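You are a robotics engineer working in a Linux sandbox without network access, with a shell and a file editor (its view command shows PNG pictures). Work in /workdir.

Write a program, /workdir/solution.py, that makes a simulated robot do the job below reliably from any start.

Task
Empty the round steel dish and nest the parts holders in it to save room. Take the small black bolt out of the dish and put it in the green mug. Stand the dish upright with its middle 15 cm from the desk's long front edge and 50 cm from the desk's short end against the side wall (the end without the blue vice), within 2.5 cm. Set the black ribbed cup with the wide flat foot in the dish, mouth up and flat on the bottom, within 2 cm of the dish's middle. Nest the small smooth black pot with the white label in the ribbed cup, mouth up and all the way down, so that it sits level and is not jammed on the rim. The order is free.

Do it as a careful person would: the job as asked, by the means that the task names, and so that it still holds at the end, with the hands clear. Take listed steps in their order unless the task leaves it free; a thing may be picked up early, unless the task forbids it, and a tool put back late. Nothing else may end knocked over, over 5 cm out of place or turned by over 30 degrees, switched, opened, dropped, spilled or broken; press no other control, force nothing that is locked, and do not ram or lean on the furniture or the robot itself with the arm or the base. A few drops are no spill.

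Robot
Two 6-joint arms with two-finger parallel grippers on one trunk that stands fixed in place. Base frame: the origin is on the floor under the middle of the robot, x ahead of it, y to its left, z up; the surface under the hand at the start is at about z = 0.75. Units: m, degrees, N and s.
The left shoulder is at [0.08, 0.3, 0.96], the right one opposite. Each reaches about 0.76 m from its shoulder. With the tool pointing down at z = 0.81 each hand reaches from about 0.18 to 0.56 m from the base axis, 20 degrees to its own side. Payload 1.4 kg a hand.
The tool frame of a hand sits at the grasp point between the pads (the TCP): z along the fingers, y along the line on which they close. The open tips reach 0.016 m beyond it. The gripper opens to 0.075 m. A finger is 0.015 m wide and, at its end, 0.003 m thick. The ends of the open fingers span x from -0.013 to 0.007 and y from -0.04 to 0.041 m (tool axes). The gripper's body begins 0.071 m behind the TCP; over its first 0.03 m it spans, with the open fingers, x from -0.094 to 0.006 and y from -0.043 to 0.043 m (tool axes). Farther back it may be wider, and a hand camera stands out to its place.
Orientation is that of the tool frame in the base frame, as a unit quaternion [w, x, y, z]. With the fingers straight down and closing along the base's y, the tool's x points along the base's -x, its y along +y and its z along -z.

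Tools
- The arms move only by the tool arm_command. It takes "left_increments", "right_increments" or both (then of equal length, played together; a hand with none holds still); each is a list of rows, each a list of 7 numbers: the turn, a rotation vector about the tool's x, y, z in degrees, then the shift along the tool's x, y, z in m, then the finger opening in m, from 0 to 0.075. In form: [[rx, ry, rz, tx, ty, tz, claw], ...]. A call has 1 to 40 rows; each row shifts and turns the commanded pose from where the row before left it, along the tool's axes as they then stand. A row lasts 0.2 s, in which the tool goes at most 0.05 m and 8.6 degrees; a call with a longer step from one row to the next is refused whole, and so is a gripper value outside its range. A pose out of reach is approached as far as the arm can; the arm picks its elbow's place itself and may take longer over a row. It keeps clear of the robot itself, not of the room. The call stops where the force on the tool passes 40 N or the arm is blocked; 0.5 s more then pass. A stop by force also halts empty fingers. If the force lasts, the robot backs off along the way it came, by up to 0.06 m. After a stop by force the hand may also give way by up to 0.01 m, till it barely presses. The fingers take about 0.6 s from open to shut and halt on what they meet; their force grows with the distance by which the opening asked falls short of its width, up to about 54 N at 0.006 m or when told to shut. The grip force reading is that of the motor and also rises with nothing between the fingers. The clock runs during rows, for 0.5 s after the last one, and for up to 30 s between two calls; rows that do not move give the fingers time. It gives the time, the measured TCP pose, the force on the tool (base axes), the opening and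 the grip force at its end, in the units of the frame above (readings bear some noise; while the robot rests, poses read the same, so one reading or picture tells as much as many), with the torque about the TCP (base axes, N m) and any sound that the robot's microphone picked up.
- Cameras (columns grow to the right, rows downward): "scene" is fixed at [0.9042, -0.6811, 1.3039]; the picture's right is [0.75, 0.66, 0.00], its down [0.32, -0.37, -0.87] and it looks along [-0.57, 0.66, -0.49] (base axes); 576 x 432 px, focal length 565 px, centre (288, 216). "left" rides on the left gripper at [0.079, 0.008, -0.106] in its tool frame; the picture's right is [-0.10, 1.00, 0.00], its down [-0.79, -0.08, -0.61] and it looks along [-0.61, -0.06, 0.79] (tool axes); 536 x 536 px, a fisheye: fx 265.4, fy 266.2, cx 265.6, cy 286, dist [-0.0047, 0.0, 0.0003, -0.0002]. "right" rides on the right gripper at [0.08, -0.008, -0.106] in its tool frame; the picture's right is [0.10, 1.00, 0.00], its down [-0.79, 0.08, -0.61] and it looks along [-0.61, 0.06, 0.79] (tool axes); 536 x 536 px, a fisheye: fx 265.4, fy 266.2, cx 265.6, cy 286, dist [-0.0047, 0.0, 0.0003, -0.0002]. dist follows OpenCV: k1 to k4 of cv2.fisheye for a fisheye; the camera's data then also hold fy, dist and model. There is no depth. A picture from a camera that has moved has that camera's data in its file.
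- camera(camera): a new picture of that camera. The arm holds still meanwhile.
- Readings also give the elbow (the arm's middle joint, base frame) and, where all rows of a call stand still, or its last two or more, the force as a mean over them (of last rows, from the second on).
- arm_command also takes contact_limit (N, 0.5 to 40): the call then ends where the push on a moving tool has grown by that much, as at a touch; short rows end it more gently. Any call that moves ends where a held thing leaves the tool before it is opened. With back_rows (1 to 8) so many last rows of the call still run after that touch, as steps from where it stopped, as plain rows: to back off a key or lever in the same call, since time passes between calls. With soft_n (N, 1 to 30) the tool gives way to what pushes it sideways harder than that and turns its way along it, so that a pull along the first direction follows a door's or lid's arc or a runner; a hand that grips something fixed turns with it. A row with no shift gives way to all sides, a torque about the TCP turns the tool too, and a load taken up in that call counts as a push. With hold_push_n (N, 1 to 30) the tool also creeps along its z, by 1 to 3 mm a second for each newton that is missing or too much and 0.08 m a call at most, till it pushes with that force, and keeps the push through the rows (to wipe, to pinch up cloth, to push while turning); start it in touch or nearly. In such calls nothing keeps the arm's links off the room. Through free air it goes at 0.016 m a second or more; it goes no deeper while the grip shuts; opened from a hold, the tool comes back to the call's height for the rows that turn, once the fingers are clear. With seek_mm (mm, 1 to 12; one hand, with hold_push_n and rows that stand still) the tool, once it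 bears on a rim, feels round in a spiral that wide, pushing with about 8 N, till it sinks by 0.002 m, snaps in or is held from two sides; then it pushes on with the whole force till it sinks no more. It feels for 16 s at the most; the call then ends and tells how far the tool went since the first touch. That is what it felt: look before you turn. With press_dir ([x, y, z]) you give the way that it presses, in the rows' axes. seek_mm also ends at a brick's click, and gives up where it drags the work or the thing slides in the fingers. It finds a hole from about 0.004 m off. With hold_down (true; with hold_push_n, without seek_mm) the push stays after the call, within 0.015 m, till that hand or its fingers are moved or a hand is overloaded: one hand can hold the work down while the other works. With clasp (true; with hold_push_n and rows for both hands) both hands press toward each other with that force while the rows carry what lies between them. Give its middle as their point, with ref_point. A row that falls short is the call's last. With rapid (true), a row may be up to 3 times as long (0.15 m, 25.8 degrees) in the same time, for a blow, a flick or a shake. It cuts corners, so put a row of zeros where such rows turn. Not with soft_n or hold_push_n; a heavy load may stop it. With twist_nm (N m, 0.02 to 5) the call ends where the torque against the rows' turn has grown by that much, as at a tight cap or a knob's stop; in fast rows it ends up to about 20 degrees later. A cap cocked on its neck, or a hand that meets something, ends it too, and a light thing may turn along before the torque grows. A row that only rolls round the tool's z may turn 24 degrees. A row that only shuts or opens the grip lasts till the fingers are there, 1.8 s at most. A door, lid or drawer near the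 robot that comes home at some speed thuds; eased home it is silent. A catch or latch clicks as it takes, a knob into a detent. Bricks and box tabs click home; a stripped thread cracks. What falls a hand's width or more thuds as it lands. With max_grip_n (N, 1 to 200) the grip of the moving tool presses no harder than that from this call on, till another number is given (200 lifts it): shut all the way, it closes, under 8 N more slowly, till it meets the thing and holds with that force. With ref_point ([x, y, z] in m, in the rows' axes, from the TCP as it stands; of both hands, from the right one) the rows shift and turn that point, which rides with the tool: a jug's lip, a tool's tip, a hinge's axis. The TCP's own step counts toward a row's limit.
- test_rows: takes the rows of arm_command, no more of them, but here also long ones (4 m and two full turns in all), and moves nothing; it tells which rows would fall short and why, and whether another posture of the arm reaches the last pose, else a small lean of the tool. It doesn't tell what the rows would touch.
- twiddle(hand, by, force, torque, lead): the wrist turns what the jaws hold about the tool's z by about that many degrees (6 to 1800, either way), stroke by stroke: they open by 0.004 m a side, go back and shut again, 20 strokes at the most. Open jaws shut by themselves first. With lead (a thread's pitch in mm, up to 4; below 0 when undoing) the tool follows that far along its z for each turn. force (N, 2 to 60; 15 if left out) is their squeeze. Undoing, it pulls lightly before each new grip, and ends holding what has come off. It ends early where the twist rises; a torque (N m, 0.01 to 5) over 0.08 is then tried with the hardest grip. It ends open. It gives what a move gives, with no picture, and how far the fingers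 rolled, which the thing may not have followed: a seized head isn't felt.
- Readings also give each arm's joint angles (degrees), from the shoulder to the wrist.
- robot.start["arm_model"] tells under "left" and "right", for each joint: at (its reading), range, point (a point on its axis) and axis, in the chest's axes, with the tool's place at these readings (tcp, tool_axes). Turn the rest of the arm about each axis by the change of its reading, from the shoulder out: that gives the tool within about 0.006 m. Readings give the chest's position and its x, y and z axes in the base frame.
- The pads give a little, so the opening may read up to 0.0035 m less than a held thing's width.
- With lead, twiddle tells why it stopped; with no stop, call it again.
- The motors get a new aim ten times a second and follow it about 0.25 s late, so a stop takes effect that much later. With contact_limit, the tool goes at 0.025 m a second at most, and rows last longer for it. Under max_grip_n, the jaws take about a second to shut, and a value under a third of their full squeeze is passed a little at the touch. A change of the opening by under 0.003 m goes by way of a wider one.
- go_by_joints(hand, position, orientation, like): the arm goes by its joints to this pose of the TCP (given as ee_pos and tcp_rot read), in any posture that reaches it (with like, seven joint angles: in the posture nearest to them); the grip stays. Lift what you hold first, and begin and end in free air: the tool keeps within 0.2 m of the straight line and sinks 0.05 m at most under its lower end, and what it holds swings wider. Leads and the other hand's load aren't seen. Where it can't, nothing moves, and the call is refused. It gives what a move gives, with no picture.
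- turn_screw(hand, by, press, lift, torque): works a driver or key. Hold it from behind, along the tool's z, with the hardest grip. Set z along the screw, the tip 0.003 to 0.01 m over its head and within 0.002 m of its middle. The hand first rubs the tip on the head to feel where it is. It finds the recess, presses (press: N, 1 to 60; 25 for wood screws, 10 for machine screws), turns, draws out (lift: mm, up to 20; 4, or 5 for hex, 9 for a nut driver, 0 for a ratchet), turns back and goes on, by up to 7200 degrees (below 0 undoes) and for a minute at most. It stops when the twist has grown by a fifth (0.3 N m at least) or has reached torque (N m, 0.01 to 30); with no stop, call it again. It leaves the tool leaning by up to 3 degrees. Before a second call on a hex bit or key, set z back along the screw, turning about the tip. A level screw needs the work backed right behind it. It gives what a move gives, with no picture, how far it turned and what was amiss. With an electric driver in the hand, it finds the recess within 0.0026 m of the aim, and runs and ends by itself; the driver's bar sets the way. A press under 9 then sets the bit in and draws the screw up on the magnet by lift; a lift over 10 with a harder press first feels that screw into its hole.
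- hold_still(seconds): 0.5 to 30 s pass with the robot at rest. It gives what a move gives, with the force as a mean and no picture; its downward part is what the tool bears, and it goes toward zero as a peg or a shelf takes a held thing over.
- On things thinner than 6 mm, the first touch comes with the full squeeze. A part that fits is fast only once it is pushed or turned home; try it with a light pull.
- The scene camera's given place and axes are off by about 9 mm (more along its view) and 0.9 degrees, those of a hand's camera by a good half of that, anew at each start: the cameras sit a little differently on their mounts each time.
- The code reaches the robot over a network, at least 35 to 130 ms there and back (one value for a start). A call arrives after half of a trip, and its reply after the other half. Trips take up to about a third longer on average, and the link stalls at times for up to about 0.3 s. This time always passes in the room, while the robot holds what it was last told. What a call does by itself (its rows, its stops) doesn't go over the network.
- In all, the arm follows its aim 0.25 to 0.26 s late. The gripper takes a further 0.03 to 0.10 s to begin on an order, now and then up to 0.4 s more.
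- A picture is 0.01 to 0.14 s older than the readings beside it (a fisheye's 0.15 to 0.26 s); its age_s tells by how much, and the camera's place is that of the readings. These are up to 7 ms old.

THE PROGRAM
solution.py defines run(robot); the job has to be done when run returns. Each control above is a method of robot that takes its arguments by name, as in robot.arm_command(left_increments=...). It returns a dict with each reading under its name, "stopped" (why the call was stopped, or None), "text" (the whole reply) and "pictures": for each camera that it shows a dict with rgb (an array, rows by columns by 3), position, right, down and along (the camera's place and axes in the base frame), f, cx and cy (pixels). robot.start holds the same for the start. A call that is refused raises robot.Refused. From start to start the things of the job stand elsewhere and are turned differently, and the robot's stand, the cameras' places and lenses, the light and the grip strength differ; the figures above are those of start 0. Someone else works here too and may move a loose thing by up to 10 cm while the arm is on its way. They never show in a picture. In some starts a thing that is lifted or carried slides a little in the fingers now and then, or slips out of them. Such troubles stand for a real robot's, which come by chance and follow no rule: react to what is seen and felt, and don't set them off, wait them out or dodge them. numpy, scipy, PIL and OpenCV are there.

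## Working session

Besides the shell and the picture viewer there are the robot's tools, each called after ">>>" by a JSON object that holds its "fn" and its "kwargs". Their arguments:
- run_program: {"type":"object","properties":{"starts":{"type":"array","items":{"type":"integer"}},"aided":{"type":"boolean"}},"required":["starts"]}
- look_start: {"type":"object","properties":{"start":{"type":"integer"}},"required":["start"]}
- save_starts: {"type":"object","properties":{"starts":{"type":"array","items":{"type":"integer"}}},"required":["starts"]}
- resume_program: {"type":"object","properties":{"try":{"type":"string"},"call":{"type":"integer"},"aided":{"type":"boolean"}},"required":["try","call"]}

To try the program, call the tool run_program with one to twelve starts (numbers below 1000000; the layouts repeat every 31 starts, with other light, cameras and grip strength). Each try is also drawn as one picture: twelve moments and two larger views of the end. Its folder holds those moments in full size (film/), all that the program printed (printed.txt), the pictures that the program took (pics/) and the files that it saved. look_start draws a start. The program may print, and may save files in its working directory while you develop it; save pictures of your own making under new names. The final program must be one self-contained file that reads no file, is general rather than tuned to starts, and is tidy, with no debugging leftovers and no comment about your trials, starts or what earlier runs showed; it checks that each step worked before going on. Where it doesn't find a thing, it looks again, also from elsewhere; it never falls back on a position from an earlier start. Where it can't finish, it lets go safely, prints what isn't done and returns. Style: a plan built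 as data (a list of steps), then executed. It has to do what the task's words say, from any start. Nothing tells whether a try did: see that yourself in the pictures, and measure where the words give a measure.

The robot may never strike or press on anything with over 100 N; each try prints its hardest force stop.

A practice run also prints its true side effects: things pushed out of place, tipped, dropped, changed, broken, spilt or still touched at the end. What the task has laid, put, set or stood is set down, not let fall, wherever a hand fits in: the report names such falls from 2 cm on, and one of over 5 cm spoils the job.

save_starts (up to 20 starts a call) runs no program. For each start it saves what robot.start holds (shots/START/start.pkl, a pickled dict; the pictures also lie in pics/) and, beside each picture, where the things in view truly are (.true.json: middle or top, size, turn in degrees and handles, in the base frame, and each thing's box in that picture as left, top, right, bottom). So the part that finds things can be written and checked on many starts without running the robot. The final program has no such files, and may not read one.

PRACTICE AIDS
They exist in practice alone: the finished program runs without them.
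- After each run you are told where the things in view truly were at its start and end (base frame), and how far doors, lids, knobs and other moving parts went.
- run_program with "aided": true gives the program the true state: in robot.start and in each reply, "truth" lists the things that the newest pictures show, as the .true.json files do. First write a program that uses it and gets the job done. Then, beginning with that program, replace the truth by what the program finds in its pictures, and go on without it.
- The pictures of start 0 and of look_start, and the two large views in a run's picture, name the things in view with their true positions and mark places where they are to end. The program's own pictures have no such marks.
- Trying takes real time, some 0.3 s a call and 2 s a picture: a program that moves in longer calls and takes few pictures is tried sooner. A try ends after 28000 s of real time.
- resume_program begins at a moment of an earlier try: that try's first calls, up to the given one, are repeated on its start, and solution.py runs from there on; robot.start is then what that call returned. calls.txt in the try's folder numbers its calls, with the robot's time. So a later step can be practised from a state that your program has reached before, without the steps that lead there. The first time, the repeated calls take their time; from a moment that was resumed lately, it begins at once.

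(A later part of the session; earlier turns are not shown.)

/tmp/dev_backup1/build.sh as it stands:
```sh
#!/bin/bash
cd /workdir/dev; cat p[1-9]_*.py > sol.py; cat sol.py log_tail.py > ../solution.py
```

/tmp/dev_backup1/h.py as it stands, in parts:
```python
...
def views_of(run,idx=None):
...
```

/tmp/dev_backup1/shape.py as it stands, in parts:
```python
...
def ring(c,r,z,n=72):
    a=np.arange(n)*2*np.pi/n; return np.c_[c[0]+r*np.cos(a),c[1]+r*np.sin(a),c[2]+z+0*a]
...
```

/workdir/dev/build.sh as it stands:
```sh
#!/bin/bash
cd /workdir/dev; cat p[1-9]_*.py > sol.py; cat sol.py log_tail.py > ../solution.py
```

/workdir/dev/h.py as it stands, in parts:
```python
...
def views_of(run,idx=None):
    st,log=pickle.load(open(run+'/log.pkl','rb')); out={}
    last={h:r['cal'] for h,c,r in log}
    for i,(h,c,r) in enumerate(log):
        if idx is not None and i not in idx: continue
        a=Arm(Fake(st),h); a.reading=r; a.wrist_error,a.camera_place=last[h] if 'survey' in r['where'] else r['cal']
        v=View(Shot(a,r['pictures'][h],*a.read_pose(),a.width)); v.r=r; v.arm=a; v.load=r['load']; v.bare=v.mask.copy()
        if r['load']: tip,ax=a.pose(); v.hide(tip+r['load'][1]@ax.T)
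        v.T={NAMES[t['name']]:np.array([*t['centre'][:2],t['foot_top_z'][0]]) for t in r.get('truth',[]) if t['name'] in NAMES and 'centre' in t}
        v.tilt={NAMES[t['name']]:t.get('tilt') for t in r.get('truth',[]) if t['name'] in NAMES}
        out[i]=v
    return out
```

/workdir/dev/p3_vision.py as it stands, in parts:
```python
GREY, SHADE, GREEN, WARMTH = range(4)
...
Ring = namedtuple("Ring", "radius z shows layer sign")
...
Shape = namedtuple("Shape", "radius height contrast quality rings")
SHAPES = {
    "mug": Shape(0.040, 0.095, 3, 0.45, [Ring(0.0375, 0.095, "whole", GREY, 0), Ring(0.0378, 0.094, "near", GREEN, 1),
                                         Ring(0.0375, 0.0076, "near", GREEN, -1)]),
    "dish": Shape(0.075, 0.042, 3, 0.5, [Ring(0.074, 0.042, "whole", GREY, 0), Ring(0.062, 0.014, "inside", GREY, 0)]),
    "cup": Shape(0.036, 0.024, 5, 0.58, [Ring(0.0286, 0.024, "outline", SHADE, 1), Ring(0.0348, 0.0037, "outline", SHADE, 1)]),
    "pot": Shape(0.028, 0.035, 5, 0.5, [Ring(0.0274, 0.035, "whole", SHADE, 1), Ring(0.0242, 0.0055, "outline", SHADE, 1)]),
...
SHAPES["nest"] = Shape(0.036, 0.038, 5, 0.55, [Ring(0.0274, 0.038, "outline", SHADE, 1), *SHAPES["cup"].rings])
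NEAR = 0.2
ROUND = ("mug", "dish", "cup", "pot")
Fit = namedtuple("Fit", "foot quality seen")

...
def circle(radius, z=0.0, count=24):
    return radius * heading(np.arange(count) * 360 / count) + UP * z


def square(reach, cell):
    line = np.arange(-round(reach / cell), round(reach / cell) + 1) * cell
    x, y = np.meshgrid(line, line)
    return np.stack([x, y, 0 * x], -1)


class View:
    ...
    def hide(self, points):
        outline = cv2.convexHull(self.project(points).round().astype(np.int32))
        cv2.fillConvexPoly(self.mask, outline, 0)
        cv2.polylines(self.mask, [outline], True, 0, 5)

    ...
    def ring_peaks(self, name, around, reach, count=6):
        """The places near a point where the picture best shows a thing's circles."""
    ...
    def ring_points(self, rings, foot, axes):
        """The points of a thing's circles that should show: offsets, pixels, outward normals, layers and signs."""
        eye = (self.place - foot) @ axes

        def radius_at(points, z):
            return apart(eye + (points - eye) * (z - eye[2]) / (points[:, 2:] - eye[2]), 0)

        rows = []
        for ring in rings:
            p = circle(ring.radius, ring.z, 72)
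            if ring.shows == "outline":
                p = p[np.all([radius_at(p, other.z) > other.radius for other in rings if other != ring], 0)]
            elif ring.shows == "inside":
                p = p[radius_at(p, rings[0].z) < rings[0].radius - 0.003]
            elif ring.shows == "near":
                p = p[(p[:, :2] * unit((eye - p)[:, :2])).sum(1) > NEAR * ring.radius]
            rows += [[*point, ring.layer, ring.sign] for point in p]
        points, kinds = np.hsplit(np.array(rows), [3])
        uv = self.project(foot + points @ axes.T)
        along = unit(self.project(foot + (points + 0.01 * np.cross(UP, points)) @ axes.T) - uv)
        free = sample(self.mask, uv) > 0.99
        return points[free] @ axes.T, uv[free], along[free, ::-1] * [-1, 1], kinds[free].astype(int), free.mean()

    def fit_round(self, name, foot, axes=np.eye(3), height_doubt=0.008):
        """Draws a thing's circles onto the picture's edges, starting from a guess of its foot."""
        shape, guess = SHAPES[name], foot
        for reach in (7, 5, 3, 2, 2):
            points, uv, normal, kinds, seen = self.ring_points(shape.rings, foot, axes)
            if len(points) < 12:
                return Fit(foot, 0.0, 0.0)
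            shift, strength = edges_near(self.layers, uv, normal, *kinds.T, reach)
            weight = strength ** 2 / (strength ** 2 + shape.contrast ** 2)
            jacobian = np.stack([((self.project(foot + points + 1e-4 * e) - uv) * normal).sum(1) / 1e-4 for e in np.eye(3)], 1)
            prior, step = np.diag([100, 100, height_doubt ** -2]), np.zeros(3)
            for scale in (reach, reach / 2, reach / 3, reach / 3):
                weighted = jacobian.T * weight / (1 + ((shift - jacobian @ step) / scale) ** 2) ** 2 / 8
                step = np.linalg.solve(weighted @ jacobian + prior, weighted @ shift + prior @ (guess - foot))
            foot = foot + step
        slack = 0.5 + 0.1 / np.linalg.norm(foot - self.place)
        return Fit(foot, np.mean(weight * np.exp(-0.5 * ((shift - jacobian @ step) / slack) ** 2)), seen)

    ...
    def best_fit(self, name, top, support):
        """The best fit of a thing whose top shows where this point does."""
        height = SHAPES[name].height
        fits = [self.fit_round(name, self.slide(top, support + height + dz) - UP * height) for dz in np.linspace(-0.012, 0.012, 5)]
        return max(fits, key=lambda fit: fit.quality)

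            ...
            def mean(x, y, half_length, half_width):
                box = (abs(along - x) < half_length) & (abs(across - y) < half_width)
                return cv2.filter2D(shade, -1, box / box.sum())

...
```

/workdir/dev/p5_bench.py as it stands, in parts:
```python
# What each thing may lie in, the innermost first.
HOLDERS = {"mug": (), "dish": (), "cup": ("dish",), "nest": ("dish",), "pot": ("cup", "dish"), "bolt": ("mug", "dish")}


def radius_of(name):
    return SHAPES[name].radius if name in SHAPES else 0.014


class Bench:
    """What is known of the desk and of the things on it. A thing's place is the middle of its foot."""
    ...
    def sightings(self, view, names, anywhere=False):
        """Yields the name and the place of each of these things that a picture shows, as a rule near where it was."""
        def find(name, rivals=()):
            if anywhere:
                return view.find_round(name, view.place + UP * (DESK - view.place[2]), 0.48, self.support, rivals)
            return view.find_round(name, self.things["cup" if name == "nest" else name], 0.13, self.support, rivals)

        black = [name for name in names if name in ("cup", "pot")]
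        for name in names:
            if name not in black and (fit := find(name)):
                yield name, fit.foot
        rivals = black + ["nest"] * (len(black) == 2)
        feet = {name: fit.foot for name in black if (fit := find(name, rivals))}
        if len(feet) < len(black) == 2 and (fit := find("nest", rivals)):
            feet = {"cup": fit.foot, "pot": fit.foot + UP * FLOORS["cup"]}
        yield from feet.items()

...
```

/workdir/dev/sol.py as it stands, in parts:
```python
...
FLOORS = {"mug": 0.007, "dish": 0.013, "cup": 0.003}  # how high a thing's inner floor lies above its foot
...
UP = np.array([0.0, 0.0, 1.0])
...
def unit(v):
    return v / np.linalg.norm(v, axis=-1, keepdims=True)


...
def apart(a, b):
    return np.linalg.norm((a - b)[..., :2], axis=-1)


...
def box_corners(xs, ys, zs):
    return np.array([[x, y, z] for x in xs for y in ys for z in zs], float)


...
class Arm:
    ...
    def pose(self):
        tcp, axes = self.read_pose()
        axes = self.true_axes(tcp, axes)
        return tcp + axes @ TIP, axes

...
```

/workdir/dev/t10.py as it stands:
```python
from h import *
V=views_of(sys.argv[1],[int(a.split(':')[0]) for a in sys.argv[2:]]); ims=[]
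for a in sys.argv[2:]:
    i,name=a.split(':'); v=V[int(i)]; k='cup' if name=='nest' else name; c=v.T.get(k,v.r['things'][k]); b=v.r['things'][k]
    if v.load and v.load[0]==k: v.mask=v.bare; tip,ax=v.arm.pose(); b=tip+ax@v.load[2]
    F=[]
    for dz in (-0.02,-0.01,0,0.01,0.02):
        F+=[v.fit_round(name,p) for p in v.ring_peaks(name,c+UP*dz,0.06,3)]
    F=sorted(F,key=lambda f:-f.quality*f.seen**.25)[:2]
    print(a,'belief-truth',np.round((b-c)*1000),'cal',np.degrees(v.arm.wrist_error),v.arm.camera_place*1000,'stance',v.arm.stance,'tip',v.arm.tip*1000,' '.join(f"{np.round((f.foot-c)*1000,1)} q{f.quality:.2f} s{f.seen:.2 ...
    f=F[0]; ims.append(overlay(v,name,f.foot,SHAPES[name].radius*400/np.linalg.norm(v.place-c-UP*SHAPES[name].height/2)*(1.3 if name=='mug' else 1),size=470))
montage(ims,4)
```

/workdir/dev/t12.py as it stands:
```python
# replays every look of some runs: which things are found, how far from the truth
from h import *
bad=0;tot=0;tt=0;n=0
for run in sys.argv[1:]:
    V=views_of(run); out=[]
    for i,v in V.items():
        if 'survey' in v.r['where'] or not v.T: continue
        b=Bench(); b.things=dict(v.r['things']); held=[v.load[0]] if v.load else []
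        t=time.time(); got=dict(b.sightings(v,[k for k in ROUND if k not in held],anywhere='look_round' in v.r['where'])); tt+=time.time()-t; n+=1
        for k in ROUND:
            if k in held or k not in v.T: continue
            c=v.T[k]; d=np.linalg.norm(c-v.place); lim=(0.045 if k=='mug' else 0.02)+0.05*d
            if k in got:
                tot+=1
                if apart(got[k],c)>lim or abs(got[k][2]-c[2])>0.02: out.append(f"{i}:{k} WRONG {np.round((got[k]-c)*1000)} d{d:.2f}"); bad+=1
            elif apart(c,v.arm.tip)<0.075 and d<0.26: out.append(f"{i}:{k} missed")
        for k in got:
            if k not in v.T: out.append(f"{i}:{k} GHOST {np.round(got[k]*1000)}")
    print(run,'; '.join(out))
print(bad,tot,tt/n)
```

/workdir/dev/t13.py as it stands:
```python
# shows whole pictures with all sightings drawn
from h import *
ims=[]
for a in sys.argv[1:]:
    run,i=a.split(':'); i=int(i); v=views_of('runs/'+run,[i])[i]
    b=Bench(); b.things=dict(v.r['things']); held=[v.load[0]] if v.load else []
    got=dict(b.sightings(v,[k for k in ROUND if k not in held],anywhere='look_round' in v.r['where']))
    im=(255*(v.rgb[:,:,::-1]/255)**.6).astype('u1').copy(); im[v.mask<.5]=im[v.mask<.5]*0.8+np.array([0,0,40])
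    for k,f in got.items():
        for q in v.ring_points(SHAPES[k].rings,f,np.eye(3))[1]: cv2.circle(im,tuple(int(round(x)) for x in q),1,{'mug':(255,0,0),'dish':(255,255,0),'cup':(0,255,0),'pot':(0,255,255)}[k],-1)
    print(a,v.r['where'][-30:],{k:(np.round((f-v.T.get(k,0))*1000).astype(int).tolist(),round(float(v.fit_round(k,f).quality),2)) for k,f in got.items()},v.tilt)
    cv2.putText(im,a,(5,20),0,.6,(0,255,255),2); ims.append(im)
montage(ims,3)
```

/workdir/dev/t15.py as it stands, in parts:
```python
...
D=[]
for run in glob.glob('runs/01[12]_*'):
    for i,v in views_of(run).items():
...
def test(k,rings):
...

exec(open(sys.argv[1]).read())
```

View /workdir/dev/m1.png

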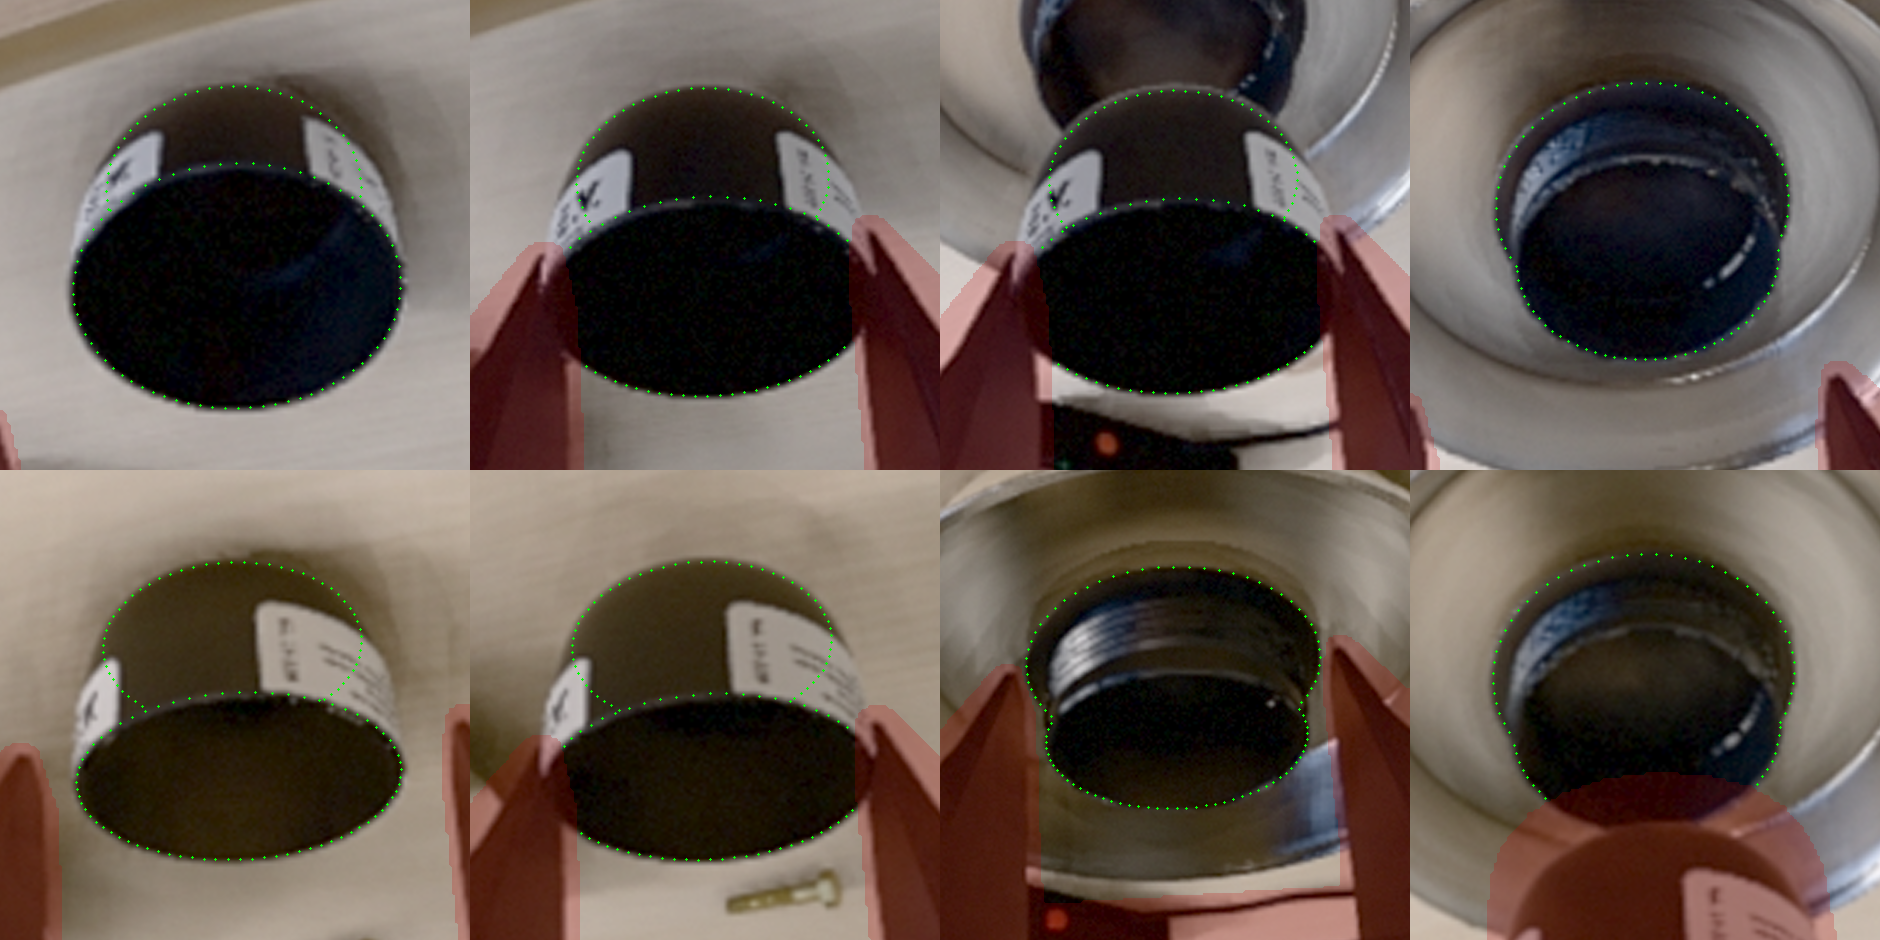

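```bash
cd /workdir && python3 - <<'EOF'
s=open('dev/t15.py').read()
s=s[:s.index("R=SHAPES['cup'].rings")]
open('dev/t15.py','w').write(s+'''
exec(open(sys.argv[1]).read())
''')
s=open('dev/p3_vision.py').read()
s=s.replace('''            elif ring.shows == "near":
                p = p[(p[:, :2] * unit(eye - p)[:, :2]).sum(1) > 0.1 * ring.radius]''','''            elif ring.shows == "near":
                p = p[(p[:, :2] * unit((eye - p)[:, :2])).sum(1) > NEAR * ring.radius]''').replace("ROUND = (","NEAR = 0.2\nROUND = (")
open('dev/p3_vision.py','w').write(s)
EOF
dev/build.sh; cat > /tmp/v.py <<'EOF'
R=SHAPES['cup'].rings
for sol.NEAR in (0.15,0.35,0.55):
    print(sol.NEAR)
    test('cup',R+[Ring(.0271,.024,'near',SHADE,1)])
    test('pot',[Ring(.0274,.035,'outline',SHADE,1),Ring(.0242,.0055,'near',SHADE,1),Ring(.0268,.035,'near',SHADE,1)])
EOF
python3 dev/t15.py /tmp/v.py | sed 's/\[(0.*)\] n/n/'; python3 dev/t10.py runs/012_start11 25:cup 24:cup; cp dev/m1.png /tmp/a.png;  python3 dev/t10.py runs/012_start4 26:cup 27:cup; python3 -c "
import cv2,numpy as np; cv2.imwrite('dev/m1.png',np.hstack([cv2.imread('/tmp/a.png')[:,:940],cv2.imread('dev/m1.png')[:,:940]]))"
```

```text
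0.15
cup n 62 true [0.33, 0.68, 0.85] false [0.33, 0.38, 0.46] worst margins [('start11', 25, 0.33, 0.24), ('start4', 26, 0.55, 0.44), ('start4', 27, 0.52, 0.38), ('start9', 25, 0.63, 0.4)]
pot n 34 true [0.62, 0.7, 0.76] false [0.21, 0.3, 0.35] worst margins [('start0', 37, 0.62, 0.29), ('start4', 32, 0.69, 0.35), ('start3', 105, 0.66, 0.3), ('start11', 25, 0.71, 0.29)]
0.35
cup n 62 true [0.34, 0.67, 0.86] false [0.34, 0.38, 0.48] worst margins [('start4', 26, 0.55, 0.44), ('start4', 27, 0.52, 0.39), ('start11', 25, 0.34, 0.18), ('start9', 25, 0.64, 0.42)]
pot n 34 true [0.63, 0.7, 0.79] false [0.23, 0.32, 0.39] worst margins [('start4', 32, 0.69, 0.39), ('start0', 37, 0.63, 0.29), ('start3', 105, 0.67, 0.31), ('start0', 38, 0.75, 0.39)]
0.55
cup n 62 true [0.36, 0.67, 0.86] false [0.35, 0.4, 0.51] worst margins [('start4', 26, 0.56, 0.44), ('start4', 27, 0.52, 0.39), ('start11', 25, 0.36, 0.18), ('start0', 36, 0.7, 0.51)]
pot n 34 true [0.61, 0.69, 0.8] false [0.25, 0.33, 0.4] worst margins [('start3', 105, 0.65, 0.34), ('start0', 37, 0.61, 0.26), ('start0', 38, 0.76, 0.4), ('start7', 25, 0.76, 0.38)]
25:cup belief-truth [ 4.  3. -4.] cal [-3.3 -1.4 -3.1] [  80.1    6.2 -101.1] stance [-20.1  15.1   0.3] tip [468.2  89.9 832.7] [ 3.4  3.2 -3.6] q0.65 s0.56; [ 3.8  3.1 -4.8] q0.63 s0.57;
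24:cup belief-truth [ 4.  3. -4.] cal [-3.3 -1.4 -3.1] [  80.1    6.2 -101.1] stance [-0.1 15.8  0.1] tip [395.7 278.5 787.4] [ 10.9 -12.1 -13.1] q0.48 s1.00; [ 17.3 -20.3 -16.9] q0.46 s1.00;
26:cup belief-truth [ 9. -5. -9.] cal [-3.   3.3  1.9] [  81.6   -4.6 -103.9] stance [20.2 40.  -0.1] tip [658.8 -95.8 767. ] [ 5.5 -6.2 -6.7] q0.57 s0.75; [21.6 -0.3 -9.5] q0.44 s0.83;
27:cup belief-truth [  7.   0. -10.] cal [-3.   3.3  1.9] [  81.6   -4.6 -103.9] stance [ 9.9 40.  -0.3] tip [ 401.8 -268.1  817.3] [ 3.3 -0.5 -7.6] q0.52 s0.75; [ 2.4 -0.5 -7. ] q0.52 s0.74;
```

View /workdir/dev/m1.png

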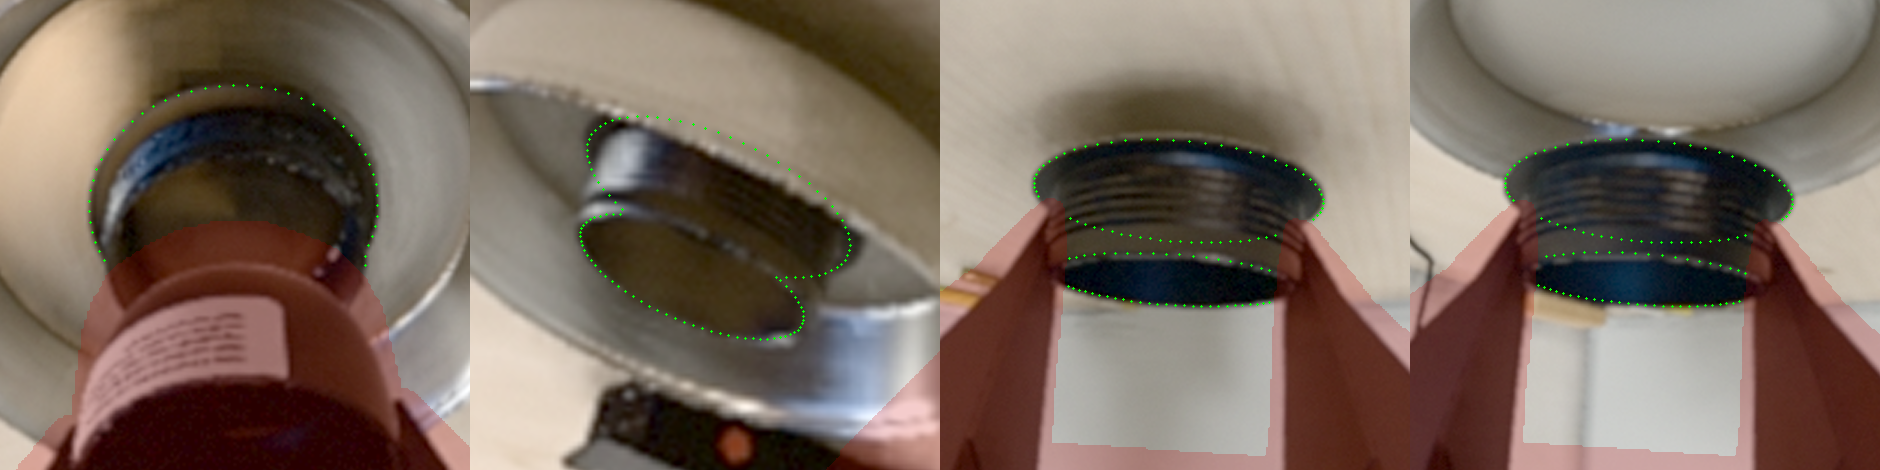

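```bash
cd /workdir && python3 - <<'EOF'
s=open('dev/p3_vision.py').read()
s=s.replace("NEAR = 0.2\n","").replace("NEAR * ring.radius","0.2 * ring.radius")
a=s.index("SHAPES = {"); b=s.index("ROUND = (")
s=s[:a]+'''CUP_OUTLINE = [Ring(0.0286, 0.024, "outline", SHADE, 1), Ring(0.0348, 0.0037, "outline", SHADE, 1)]
SHAPES = {
    "mug": Shape(0.040, 0.095, 3, 0.45, [Ring(0.0375, 0.095, "whole", GREY, 0), Ring(0.0378, 0.094, "near", GREEN, 1),
                                         Ring(0.0375, 0.0076, "near", GREEN, -1)]),
    "dish": Shape(0.075, 0.042, 3, 0.5, [Ring(0.074, 0.042, "whole", GREY, 0), Ring(0.062, 0.014, "inside", GREY, 0)]),
    "cup": Shape(0.036, 0.024, 5, 0.55, [*CUP_OUTLINE, Ring(0.0271, 0.024, "near", SHADE, 1)]),
    "pot": Shape(0.028, 0.035, 5, 0.55, [Ring(0.0274, 0.035, "outline", SHADE, 1), Ring(0.0268, 0.035, "near", SHADE, 1),
                                         Ring(0.0242, 0.0055, "near", SHADE, 1)]),
}
# The pot seated level in the cup: on its floor, or on the ledge just above that.
NESTS = {"nest": 0.004, "ledge nest": 0.010}
for key, seat in NESTS.items():
    mouth = [ring._replace(z=ring.z + seat) for ring in SHAPES["pot"].rings[:2]]
    SHAPES[key] = Shape(0.036, mouth[0].z, 5, 0.55, mouth + CUP_OUTLINE)
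'''+s[b:]
s=s.replace('''        rows = []
        for ring in rings:
            p = circle(ring.radius, ring.z, 72)
            if ring.shows == "outline":
                p = p[np.all([radius_at(p, other.z) > other.radius for other in rings if other != ring], 0)]''','''        rows, discs = [], [(ring.radius - 1e-4, ring.z) for ring in rings]
        discs += [(min(discs)[0], z) for z in np.linspace(0.004, rings[0].z, 6)]
        for ring in rings:
            p = circle(ring.radius, ring.z, 72)
            if ring.shows == "outline":
                p = p[np.all([radius_at(p, z) > radius for radius, z in discs], 0)]''')
s=s.replace('''def square(reach''','''def hull_of(name):
    """Points all round a thing, from its foot."""
    if name not in SHAPES:
        return circle(radius_of(name))
    return np.vstack([circle(0.8 * SHAPES[name].radius), *(circle(ring.radius + 0.001, ring.z) for ring in SHAPES[name].rings)])


def radius_of(name):
    return SHAPES[name].radius if name in SHAPES else 0.014


def square(reach''')
open('dev/p3_vision.py','w').write(s)
s=open('dev/p5_bench.py').read()
s=s.replace('''def radius_of(name):
    return SHAPES[name].radius if name in SHAPES else 0.014


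''','')
s=s.replace('''HOLDERS = {"mug": (), "dish": (), "cup": ("dish",), "nest": ("dish",), "pot": ("cup", "dish"), "bolt": ("mug", "dish")}''',
'''HOLDERS = {"mug": (), "dish": (), "cup": ("dish",), "pot": ("cup", "dish"), "bolt": ("mug", "dish"), **dict.fromkeys(NESTS, ("dish",))}''')
s=s.replace('''self.things["cup" if name == "nest" else name]''','''self.things["cup" if name in NESTS else name]''')
s=s.replace('''        rivals = black + ["nest"] * (len(black) == 2)
        feet = {name: fit.foot for name in black if (fit := find(name, rivals))}
        if len(feet) < len(black) == 2 and (fit := find("nest", rivals)):
            feet = {"cup": fit.foot, "pot": fit.foot + UP * FLOORS["cup"]}
        yield from feet.items()''','''        nests = list(NESTS) if len(black) == 2 else []
        feet = {name: fit.foot for name in black if (fit := find(name, black + nests))}
        for name in nests:
            if len(feet) < 2 and (fit := find(name, black + nests)) and all(apart(fit.foot, foot) < 0.02 for foot in feet.values()):
                feet = {"cup": fit.foot, "pot": fit.foot + UP * NESTS[name]}
        yield from feet.items()''')
open('dev/p5_bench.py','w').write(s)
s=open('dev/h.py').read()
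s=s.replace("if r['load']: tip,ax=a.pose(); v.hide(tip+r['load'][1]@ax.T)","if r['load']: tip,ax=a.pose(); v.hide(tip+(r['load'][1]@ax.T if len(r['load'][1])!=48 else ax@r['load'][2]+hull_of(r['load'][0])))")
open('dev/h.py','w').write(s)
EOF
dev/build.sh; cat > /tmp/v.py <<'EOF'
test('cup',SHAPES['cup'].rings); test('pot',SHAPES['pot'].rings)
EOF
python3 dev/t15.py /tmp/v.py | sed 's/\[(0.*)\] n/n/' & python3 dev/t12.py runs/011_* runs/012_*; wait
```

```text
cup n 62 true [0.29, 0.7, 0.85] false [0.33, 0.39, 0.47] worst margins [('start11', 25, 0.29, 0.19), ('start4', 32, 0.72, 0.47), ('start4', 27, 0.69, 0.41), ('start0', 37, 0.69, 0.41)]
pot n 34 true [0.62, 0.72, 0.77] false [0.22, 0.3, 0.36] worst margins [('start0', 37, 0.62, 0.3), ('start3', 105, 0.71, 0.32), ('start0', 38, 0.76, 0.36), ('start4', 32, 0.71, 0.3)]
runs/011_start0 14:mug missed; 39:cup missed; 40:cup missed
runs/011_start3 0:dish WRONG [-35.  48.  10.] d0.54; 1:dish WRONG [-38.  45.   0.] d0.60; 14:mug missed
runs/012_start11 7:cup WRONG [ 11.  46. -13.] d0.53; 7:pot WRONG [122. 130. -23.] d0.44; 13:mug missed
runs/012_start3 10:mug missed; 21:mug missed; 32:mug missed; 43:mug missed; 54:mug missed; 65:mug missed; 80:cup missed; 92:cup missed; 105:cup missed; 106:cup missed; 106:pot missed; 111:dish WRONG [-33. -38.   0.] d0.61
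runs/012_start4 33:cup missed; 42:cup missed; 43:cup missed; 44:cup missed; 45:cup missed; 56:cup missed; 57:pot missed; 58:pot missed
runs/012_start5 13:mug missed; 37:pot WRONG [  8.   0. -21.] d0.46; 66:pot WRONG [ 12.  -1. -22.] d0.43
runs/012_start7 13:mug missed
runs/012_start9 
7 628 1.0482140161984514
```

```bash
cd /workdir && python3 dev/t13.py 012_start11:7 012_start11:25 011_start0:39 011_start0:40 012_start4:33 012_start4:42; cat > dev/t16.py <<'EOF'
from h import *
for a in sys.argv[1:]:
    run,i=a.split(':'); i=int(i); v=views_of('runs/'+run,[i])[i]; c=v.T['cup']; o=[]
    for k in ('cup','pot',*NESTS):
        cc=v.T['pot'] if k=='pot' else c
        f=max((v.fit_round(k,cc+d) for d in box_corners(*[np.arange(-.009,.01,.0045)]*3)),key=merit); o.append(f"{k} {np.round((f.foot-cc)*1000)} q{f.quality:.2f} s{f.seen:.2f}")
    print(a,'seat',round((v.T['pot']-c)[2]*1000),v.tilt['pot'],' | '.join(o))
EOF
python3 dev/t16.py 012_start11:25 011_start0:39 011_start0:40 012_start4:33 012_start4:42 012_start4:45 012_start9:26 012_start7:26 012_start11:26
```

```text
012_start11:7 attempt/find_bolt/look {'dish': ([0, 5, 0], 0.81), 'cup': ([11, 46, -13], 0.75), 'pot': ([122, 130, -23], 0.78)} {'bolt': 3, 'mug': 0, 'dish': 0, 'strip': None, 'cup': 0, 'pot': 0, 'box': 0}
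012_start11:25 y/set_down/approach/sight/look {'mug': ([-20, 18, -4], 0.62), 'dish': ([3, 4, -4], 0.73), 'cup': ([3, 3, -4], 0.6)} {'bolt': 3, 'mug': 0, 'dish': 0, 'strip': None, 'cup': 0, 'pot': 1, 'box': 0}
011_start0:39 carry/play/set_down {'mug': ([-1, 32, 5], 0.59), 'dish': ([-1, -5, 3], 0.68)} {'bolt': 177, 'mug': 0, 'dish': 0, 'cup': 0, 'pot': 2, 'box': 0}
011_start0:40 carry/play/set_down {'mug': ([0, 37, 6], 0.6), 'dish': ([-1, -5, 3], 0.71)} {'bolt': 177, 'mug': 0, 'dish': 0, 'cup': 0, 'pot': 0, 'box': 0}
012_start4:33 bring/play/set_down/sight/look {'dish': ([7, -3, -7], 0.55), 'pot': ([4, -1, -7], 0.63)} {'bolt': 3, 'mug': 0, 'dish': 0, 'cup': 0, 'pot': 2, 'box': 0}
012_start4:42 /play/take/approach/sight/look {'dish': ([3, -1, -6], 0.69), 'pot': ([3, 0, -8], 0.72)} {'bolt': 3, 'mug': 0, 'dish': 0, 'cup': 0, 'pot': 2, 'box': 0}
012_start11:25 seat 51 1 cup [ 3.  3. -4.] q0.60 s0.73 | pot [15.  9.  4.] q0.43 s0.27 | nest [ 3.  3. -4.] q0.43 s0.69 | ledge nest [ 3.  3. -4.] q0.43 s0.69
011_start0:39 seat 16 2 cup [-1. -4.  1.] q0.71 s0.43 | pot [-13.   5.  -9.] q0.38 s0.45 | nest [-1. -4.  1.] q0.71 s0.39 | ledge nest [-1. -4.  1.] q0.71 s0.38
011_start0:40 seat 4 0 cup [-2. -4.  2.] q0.74 s0.41 | pot [-22.  10.  19.] q0.36 s0.50 | nest [-1. -4.  1.] q0.76 s0.35 | ledge nest [-2. -4.  3.] q0.66 s0.53
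012_start4:33 seat 8 2 cup [ 9. -0.  9.] q0.54 s1.00 | pot [ 4. -1. -7.] q0.64 s1.00 | nest [-0. -3. -1.] q0.53 s1.00 | ledge nest [ 4. -1. -9.] q0.61 s1.00
012_start4:42 seat 8 2 cup [5. 0. 6.] q0.56 s1.00 | pot [ 3. -0. -8.] q0.72 s1.00 | nest [ 3. -0. -5.] q0.70 s1.00 | ledge nest [  3.  -1. -10.] q0.65 s1.00
012_start4:45 seat 8 2 cup [ 2. -1. -4.] q0.65 s0.40 | pot [-14.  -3.  -4.] q0.38 s0.43 | nest [ 2. -1. -4.] q0.64 s0.36 | ledge nest [ 1. -1. -4.] q0.55 s0.44
012_start9:26 seat 9 0 cup [  7. -12.  17.] q0.51 s1.00 | pot [  3. -10.   2.] q0.68 s1.00 | nest [  3. -10.   7.] q0.68 s1.00 | ledge nest [  4. -10.   1.] q0.68 s1.00
012_start7:26 seat 4 0 cup [ 4. -8. 12.] q0.56 s1.00 | pot [ 1. -5.  3.] q0.73 s1.00 | nest [ 0. -5.  4.] q0.75 s1.00 | ledge nest [ 1. -6. -4.] q0.66 s1.00
012_start11:26 seat 8 1 cup [ 6.  2. 12.] q0.53 s1.00 | pot [ 4.  3. -3.] q0.61 s1.00 | nest [2. 3. 2.] q0.64 s1.00 | ledge nest [ 3.  3. -5.] q0.69 s1.00
```

View /workdir/dev/m1.png

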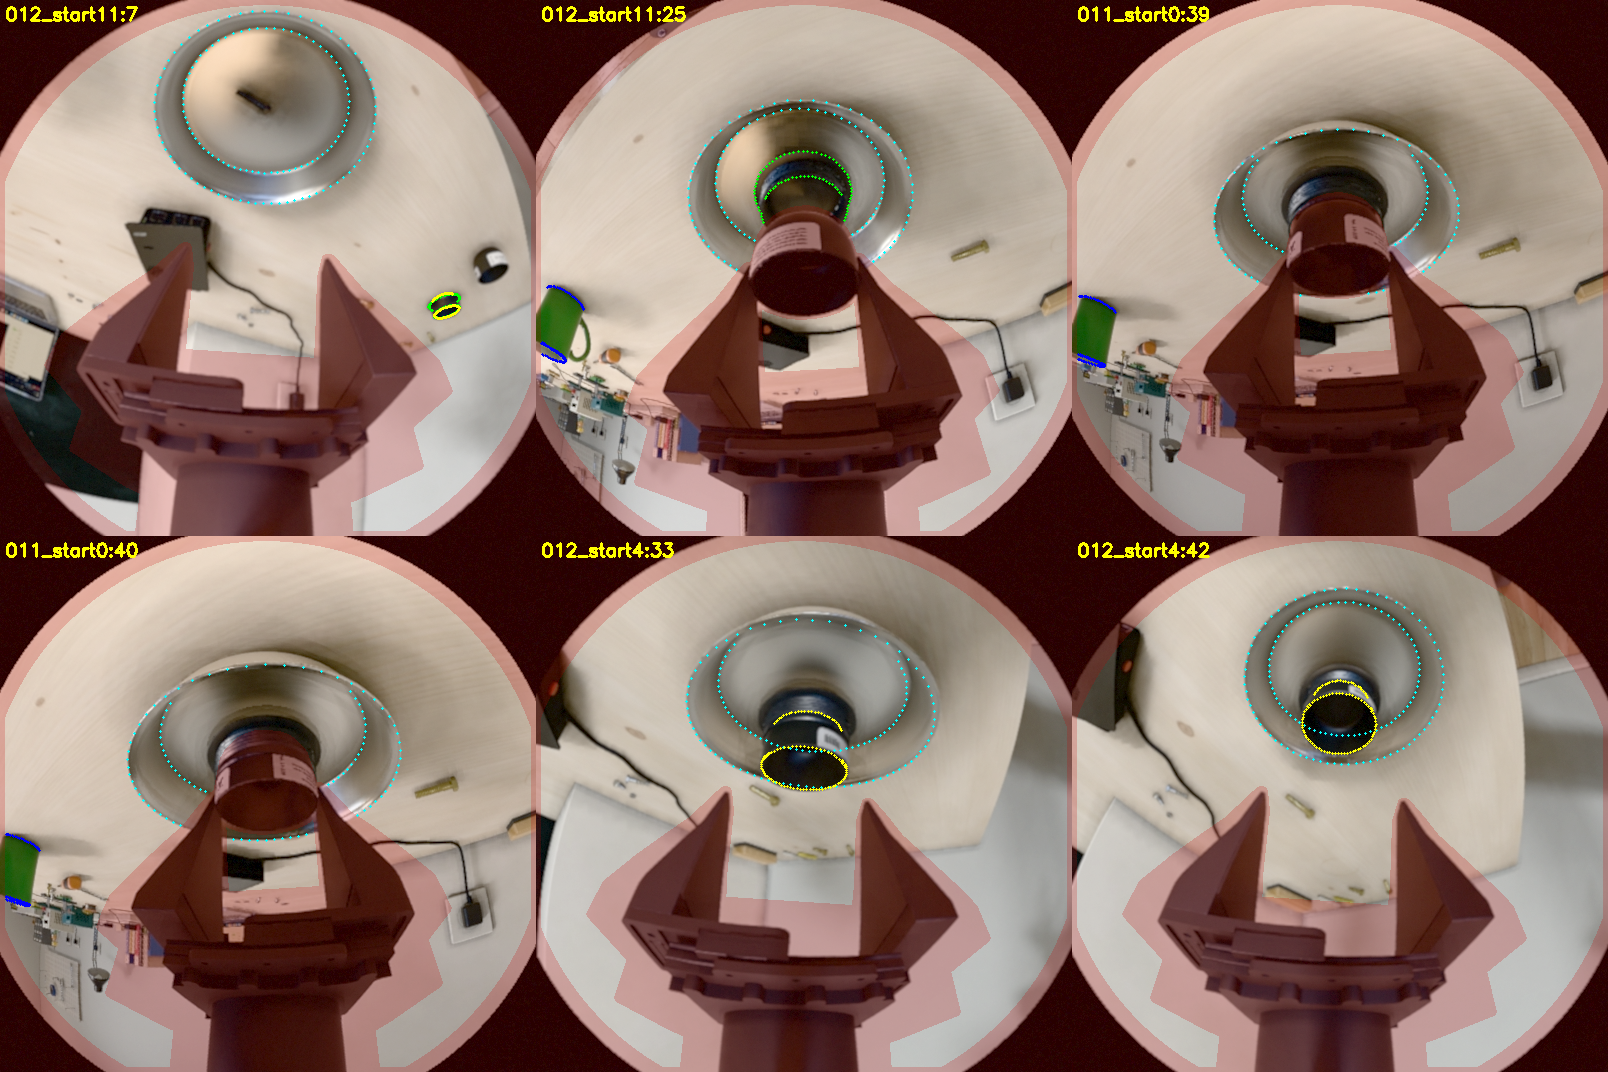

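```bash
cd /workdir && python3 - <<'EOF'
s=open('dev/p3_vision.py').read()
s=s.replace('''Fit = namedtuple("Fit", "foot quality seen")''','''# A thing drawn onto a picture: how well its edges show, how well those of its weakest circle do, and how much of it is in view.
Fit = namedtuple("Fit", "name foot quality weakest seen")''')
s=s.replace('''            rows += [[*point, ring.layer, ring.sign] for point in p]''','''            rows += [[*point, number, ring.layer, ring.sign] for point in p]''')
s=s.replace('''        for ring in rings:
            p = circle(ring.radius, ring.z, 72)''','''        for number, ring in enumerate(rings):
            p = circle(ring.radius, ring.z, 72)''')
s=s.replace("offsets, pixels, outward normals, layers and signs.","offsets, pixels, outward normals, and circles with layers and signs.")
s=s.replace("return Fit(foot, 0.0, 0.0)","return Fit(name, foot, 0.0, 0.0, 0.0)")
s=s.replace("*kinds.T, reach)","*kinds.T[1:], reach)")
s=s.replace('''        return Fit(foot, np.mean(weight * np.exp(-0.5 * ((shift - jacobian @ step) / slack) ** 2)), seen)''',
'''        backing = weight * np.exp(-0.5 * ((shift - jacobian @ step) / slack) ** 2)
        counts = np.bincount(kinds[:, 0])
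        weakest = np.min(np.bincount(kinds[:, 0], backing)[counts > 15] / counts[counts > 15], initial=1)
        return Fit(name, foot, backing.mean(), weakest, seen)''')
open('dev/p3_vision.py','w').write(s)
EOF
dev/build.sh; ls runs/015_start9 runs/015_start9/pics runs/013_start9/pics runs/014_start9/pics runs/016_start9/pics | tr '\n' ' '; cat > dev/t17.py <<'EOF'
from h import *
R={}
for run in glob.glob('runs/01[12]_*'):
    for i,v in views_of(run).items():
        if not v.T or v.load: continue
        nested='cup' in v.T and 'pot' in v.T and apart(v.T['cup'],v.T['pot'])<0.02
        for k in('cup','pot'):
            if k not in v.T or (nested and k=='pot') or (v.tilt.get(k) or 0)>3: continue
            c=v.T[k]; d=np.linalg.norm(c-v.place); own='nest' if nested else k
            if d>.6: continue
            F=[v.fit_round(own,p) for dz in(0,) for p in v.ring_peaks(own,c+UP*dz,0.02+0.06*d,3)]
            F=[f for f in F if f.seen>.6 and f.quality>.35]
            if not F: continue
            f=max(F,key=merit); top=f.foot+UP*SHAPES[own].height
            B={m:v.best_fit(m,top,c[2]+(0.004 if nested and m=='pot' else 0)) for m in('cup','pot',*NESTS)}
            B['nest']=max(B['nest'],B.pop('ledge nest'),key=merit)
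            R.setdefault((own,int(d>.26)+int(d>.42)),[]).append([(B[m].quality,B[m].weakest) for m in B])
for k in sorted(R):
    a=np.array(R[k]); print(k,len(a),' | '.join(f"{m} q{np.percentile(a[:,j,0],[2,50,98]).round(2).tolist()} w{np.percentile(a[:,j,1],[2,50,98]).round(2).tolist()}" for j,m in enumerate(('cup','pot','nest'))))
    j=('cup','pot','nest').index(k[0]); print('    own best by q',np.mean(a[:,:,0].argmax(1)==j).round(2),'by q+w',np.mean(a.sum(2).argmax(1)==j).round(2))
EOF
python3 dev/t17.py
```

```text
runs/013_start9/pics: 230_left.json 230_left.png 232_left.json 232_left.png 234_left.json 234_left.png 237_left.json 237_left.png 239_left.json 239_left.png 241_left.json 241_left.png 243_left.json 243_left.png 245_left.json 245_left.png 247_left.json 247_left.png 249_left.json 249_left.png  runs/014_start9/pics: 238_left.json 238_left.png 251_left.json 251_left.png 261_left.json 261_left.png 269_left.json 269_left.png 275_left.json 275_left.png 289_left.json 289_left.png 297_left.json 297_left.png 309_left.json 309_left.png 317_left.json 317_left.png 331_left.json 331_left.png 339_left.json 339_left.png 352_left.json 352_left.png 360_left.json 360_left.png 374_left.json 374_left.png 381_left.json 381_left.png 390_left.json 390_left.png 397_left.json 397_left.png 410_left.json 410_left.png 417_left.json 417_left.png 433_left.json 433_left.png 440_left.json 440_left.png 455_left.json 455_left.png 462_left.json 462_left.png 475_left.json 475_left.png  runs/015_start9: calls.txt film film.png pics printed.txt solution.py  runs/015_start9/pics: 214_left.json 214_left.png 215_left.json 215_left.png 216_left.json 216_left.png 218_left.json 218_left.png 243_left.json 243_left.png 255_left.json 255_left.png 257_left.json 257_left.png 276_left.json 276_left.png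 288_left.json 288_left.png 290_left.json 290_left.png 305_left.json 305_left.png 316_left.json 316_left.png 318_left.json 318_left.png 334_left.json 334_left.png 343_left.json 343_left.png 345_left.json 345_left.png 361_left.json 361_left.png 374_left.json 374_left.png 377_left.json 377_left.png 410_left.json 410_left.png 420_left.json 420_left.png 422_left.json 422_left.png 441_left.json 441_left.png 454_left.json 454_left.png 456_left.json 456_left.png 488_left.json 488_left.png 500_left.json 500_left.png 502_left.json 502_left.png 524_left.json 524_left.png 537_left.json 537_left.png 539_left.json 539_left.png 553_left.json 553_left.png 561_left.json 561_left.png 563_left.json 563_left.png 577_left.json 577_left.png 588_left.json 588_left.png 590_left.json 590_left.png 603_left.json 603_left.png 616_left.json 616_left.png 618_left.json 618_left.png 630_left.json 630_left.png  runs/016_start9/pics: 232_left.json 232_left.png 234_left.json 234_left.png 236_left.json 236_left.png 238_left.json 238_left.png 240_left.json 240_left.png 242_left.json 242_left.png 244_left.json 244_left.png 246_left.json 246_left.png 248_left.json 248_left.png 251_left.json 251_left.png 253_left.json 253_left.png 257_left.json 257_left.png ('cup', 0) 36 cup q[0.55, 0.86, 0.9] w[0.26, 0.79, 0.85] | pot q[0.54, 0.63, 0.7] w[0.04, 0.08, 0.41] | nest q[0.33, 0.54, 0.58] w[0.03, 0.12, 0.28]
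    own best by q 0.97 by q+w 0.97
('cup', 1) 7 cup q[0.6, 0.73, 0.83] w[0.5, 0.66, 0.72] | pot q[0.54, 0.67, 0.73] w[0.19, 0.46, 0.5] | nest q[0.37, 0.39, 0.51] w[0.04, 0.08, 0.31]
    own best by q 1.0 by q+w 1.0
('cup', 2) 47 cup q[0.55, 0.78, 0.92] w[0.09, 0.67, 0.86] | pot q[0.38, 0.64, 0.77] w[0.01, 0.38, 0.56] | nest q[0.28, 0.41, 0.59] w[0.0, 0.09, 0.15]
    own best by q 0.98 by q+w 0.91
('nest', 0) 14 cup q[0.46, 0.53, 0.58] w[0.1, 0.13, 0.28] | pot q[0.57, 0.68, 0.73] w[0.08, 0.23, 0.5] | nest q[0.62, 0.7, 0.8] w[0.32, 0.54, 0.73]
    own best by q 0.71 by q+w 0.93
('nest', 1) 3 cup q[0.56, 0.58, 0.59] w[0.2, 0.21, 0.26] | pot q[0.68, 0.69, 0.7] w[0.16, 0.23, 0.24] | nest q[0.73, 0.73, 0.75] w[0.58, 0.62, 0.63]
    own best by q 1.0 by q+w 1.0
('nest', 2) 8 cup q[0.52, 0.56, 0.61] w[0.14, 0.18, 0.28] | pot q[0.56, 0.63, 0.68] w[0.02, 0.14, 0.33] | nest q[0.66, 0.73, 0.78] w[0.5, 0.57, 0.76]
    own best by q 1.0 by q+w 1.0
('pot', 0) 27 cup q[0.51, 0.56, 0.6] w[0.07, 0.14, 0.23] | pot q[0.53, 0.77, 0.83] w[0.02, 0.57, 0.69] | nest q[0.45, 0.54, 0.57] w[0.01, 0.04, 0.21]
    own best by q 0.89 by q+w 0.78
('pot', 1) 12 cup q[0.45, 0.54, 0.6] w[0.08, 0.13, 0.19] | pot q[0.57, 0.75, 0.85] w[0.03, 0.36, 0.71] | nest q[0.27, 0.53, 0.58] w[0.05, 0.07, 0.11]
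    own best by q 1.0 by q+w 0.92
('pot', 2) 59 cup q[0.38, 0.55, 0.67] w[0.09, 0.21, 0.39] | pot q[0.49, 0.76, 0.87] w[0.08, 0.54, 0.81] | nest q[0.26, 0.49, 0.58] w[0.01, 0.06, 0.13]
    own best by q 1.0 by q+w 0.95
```

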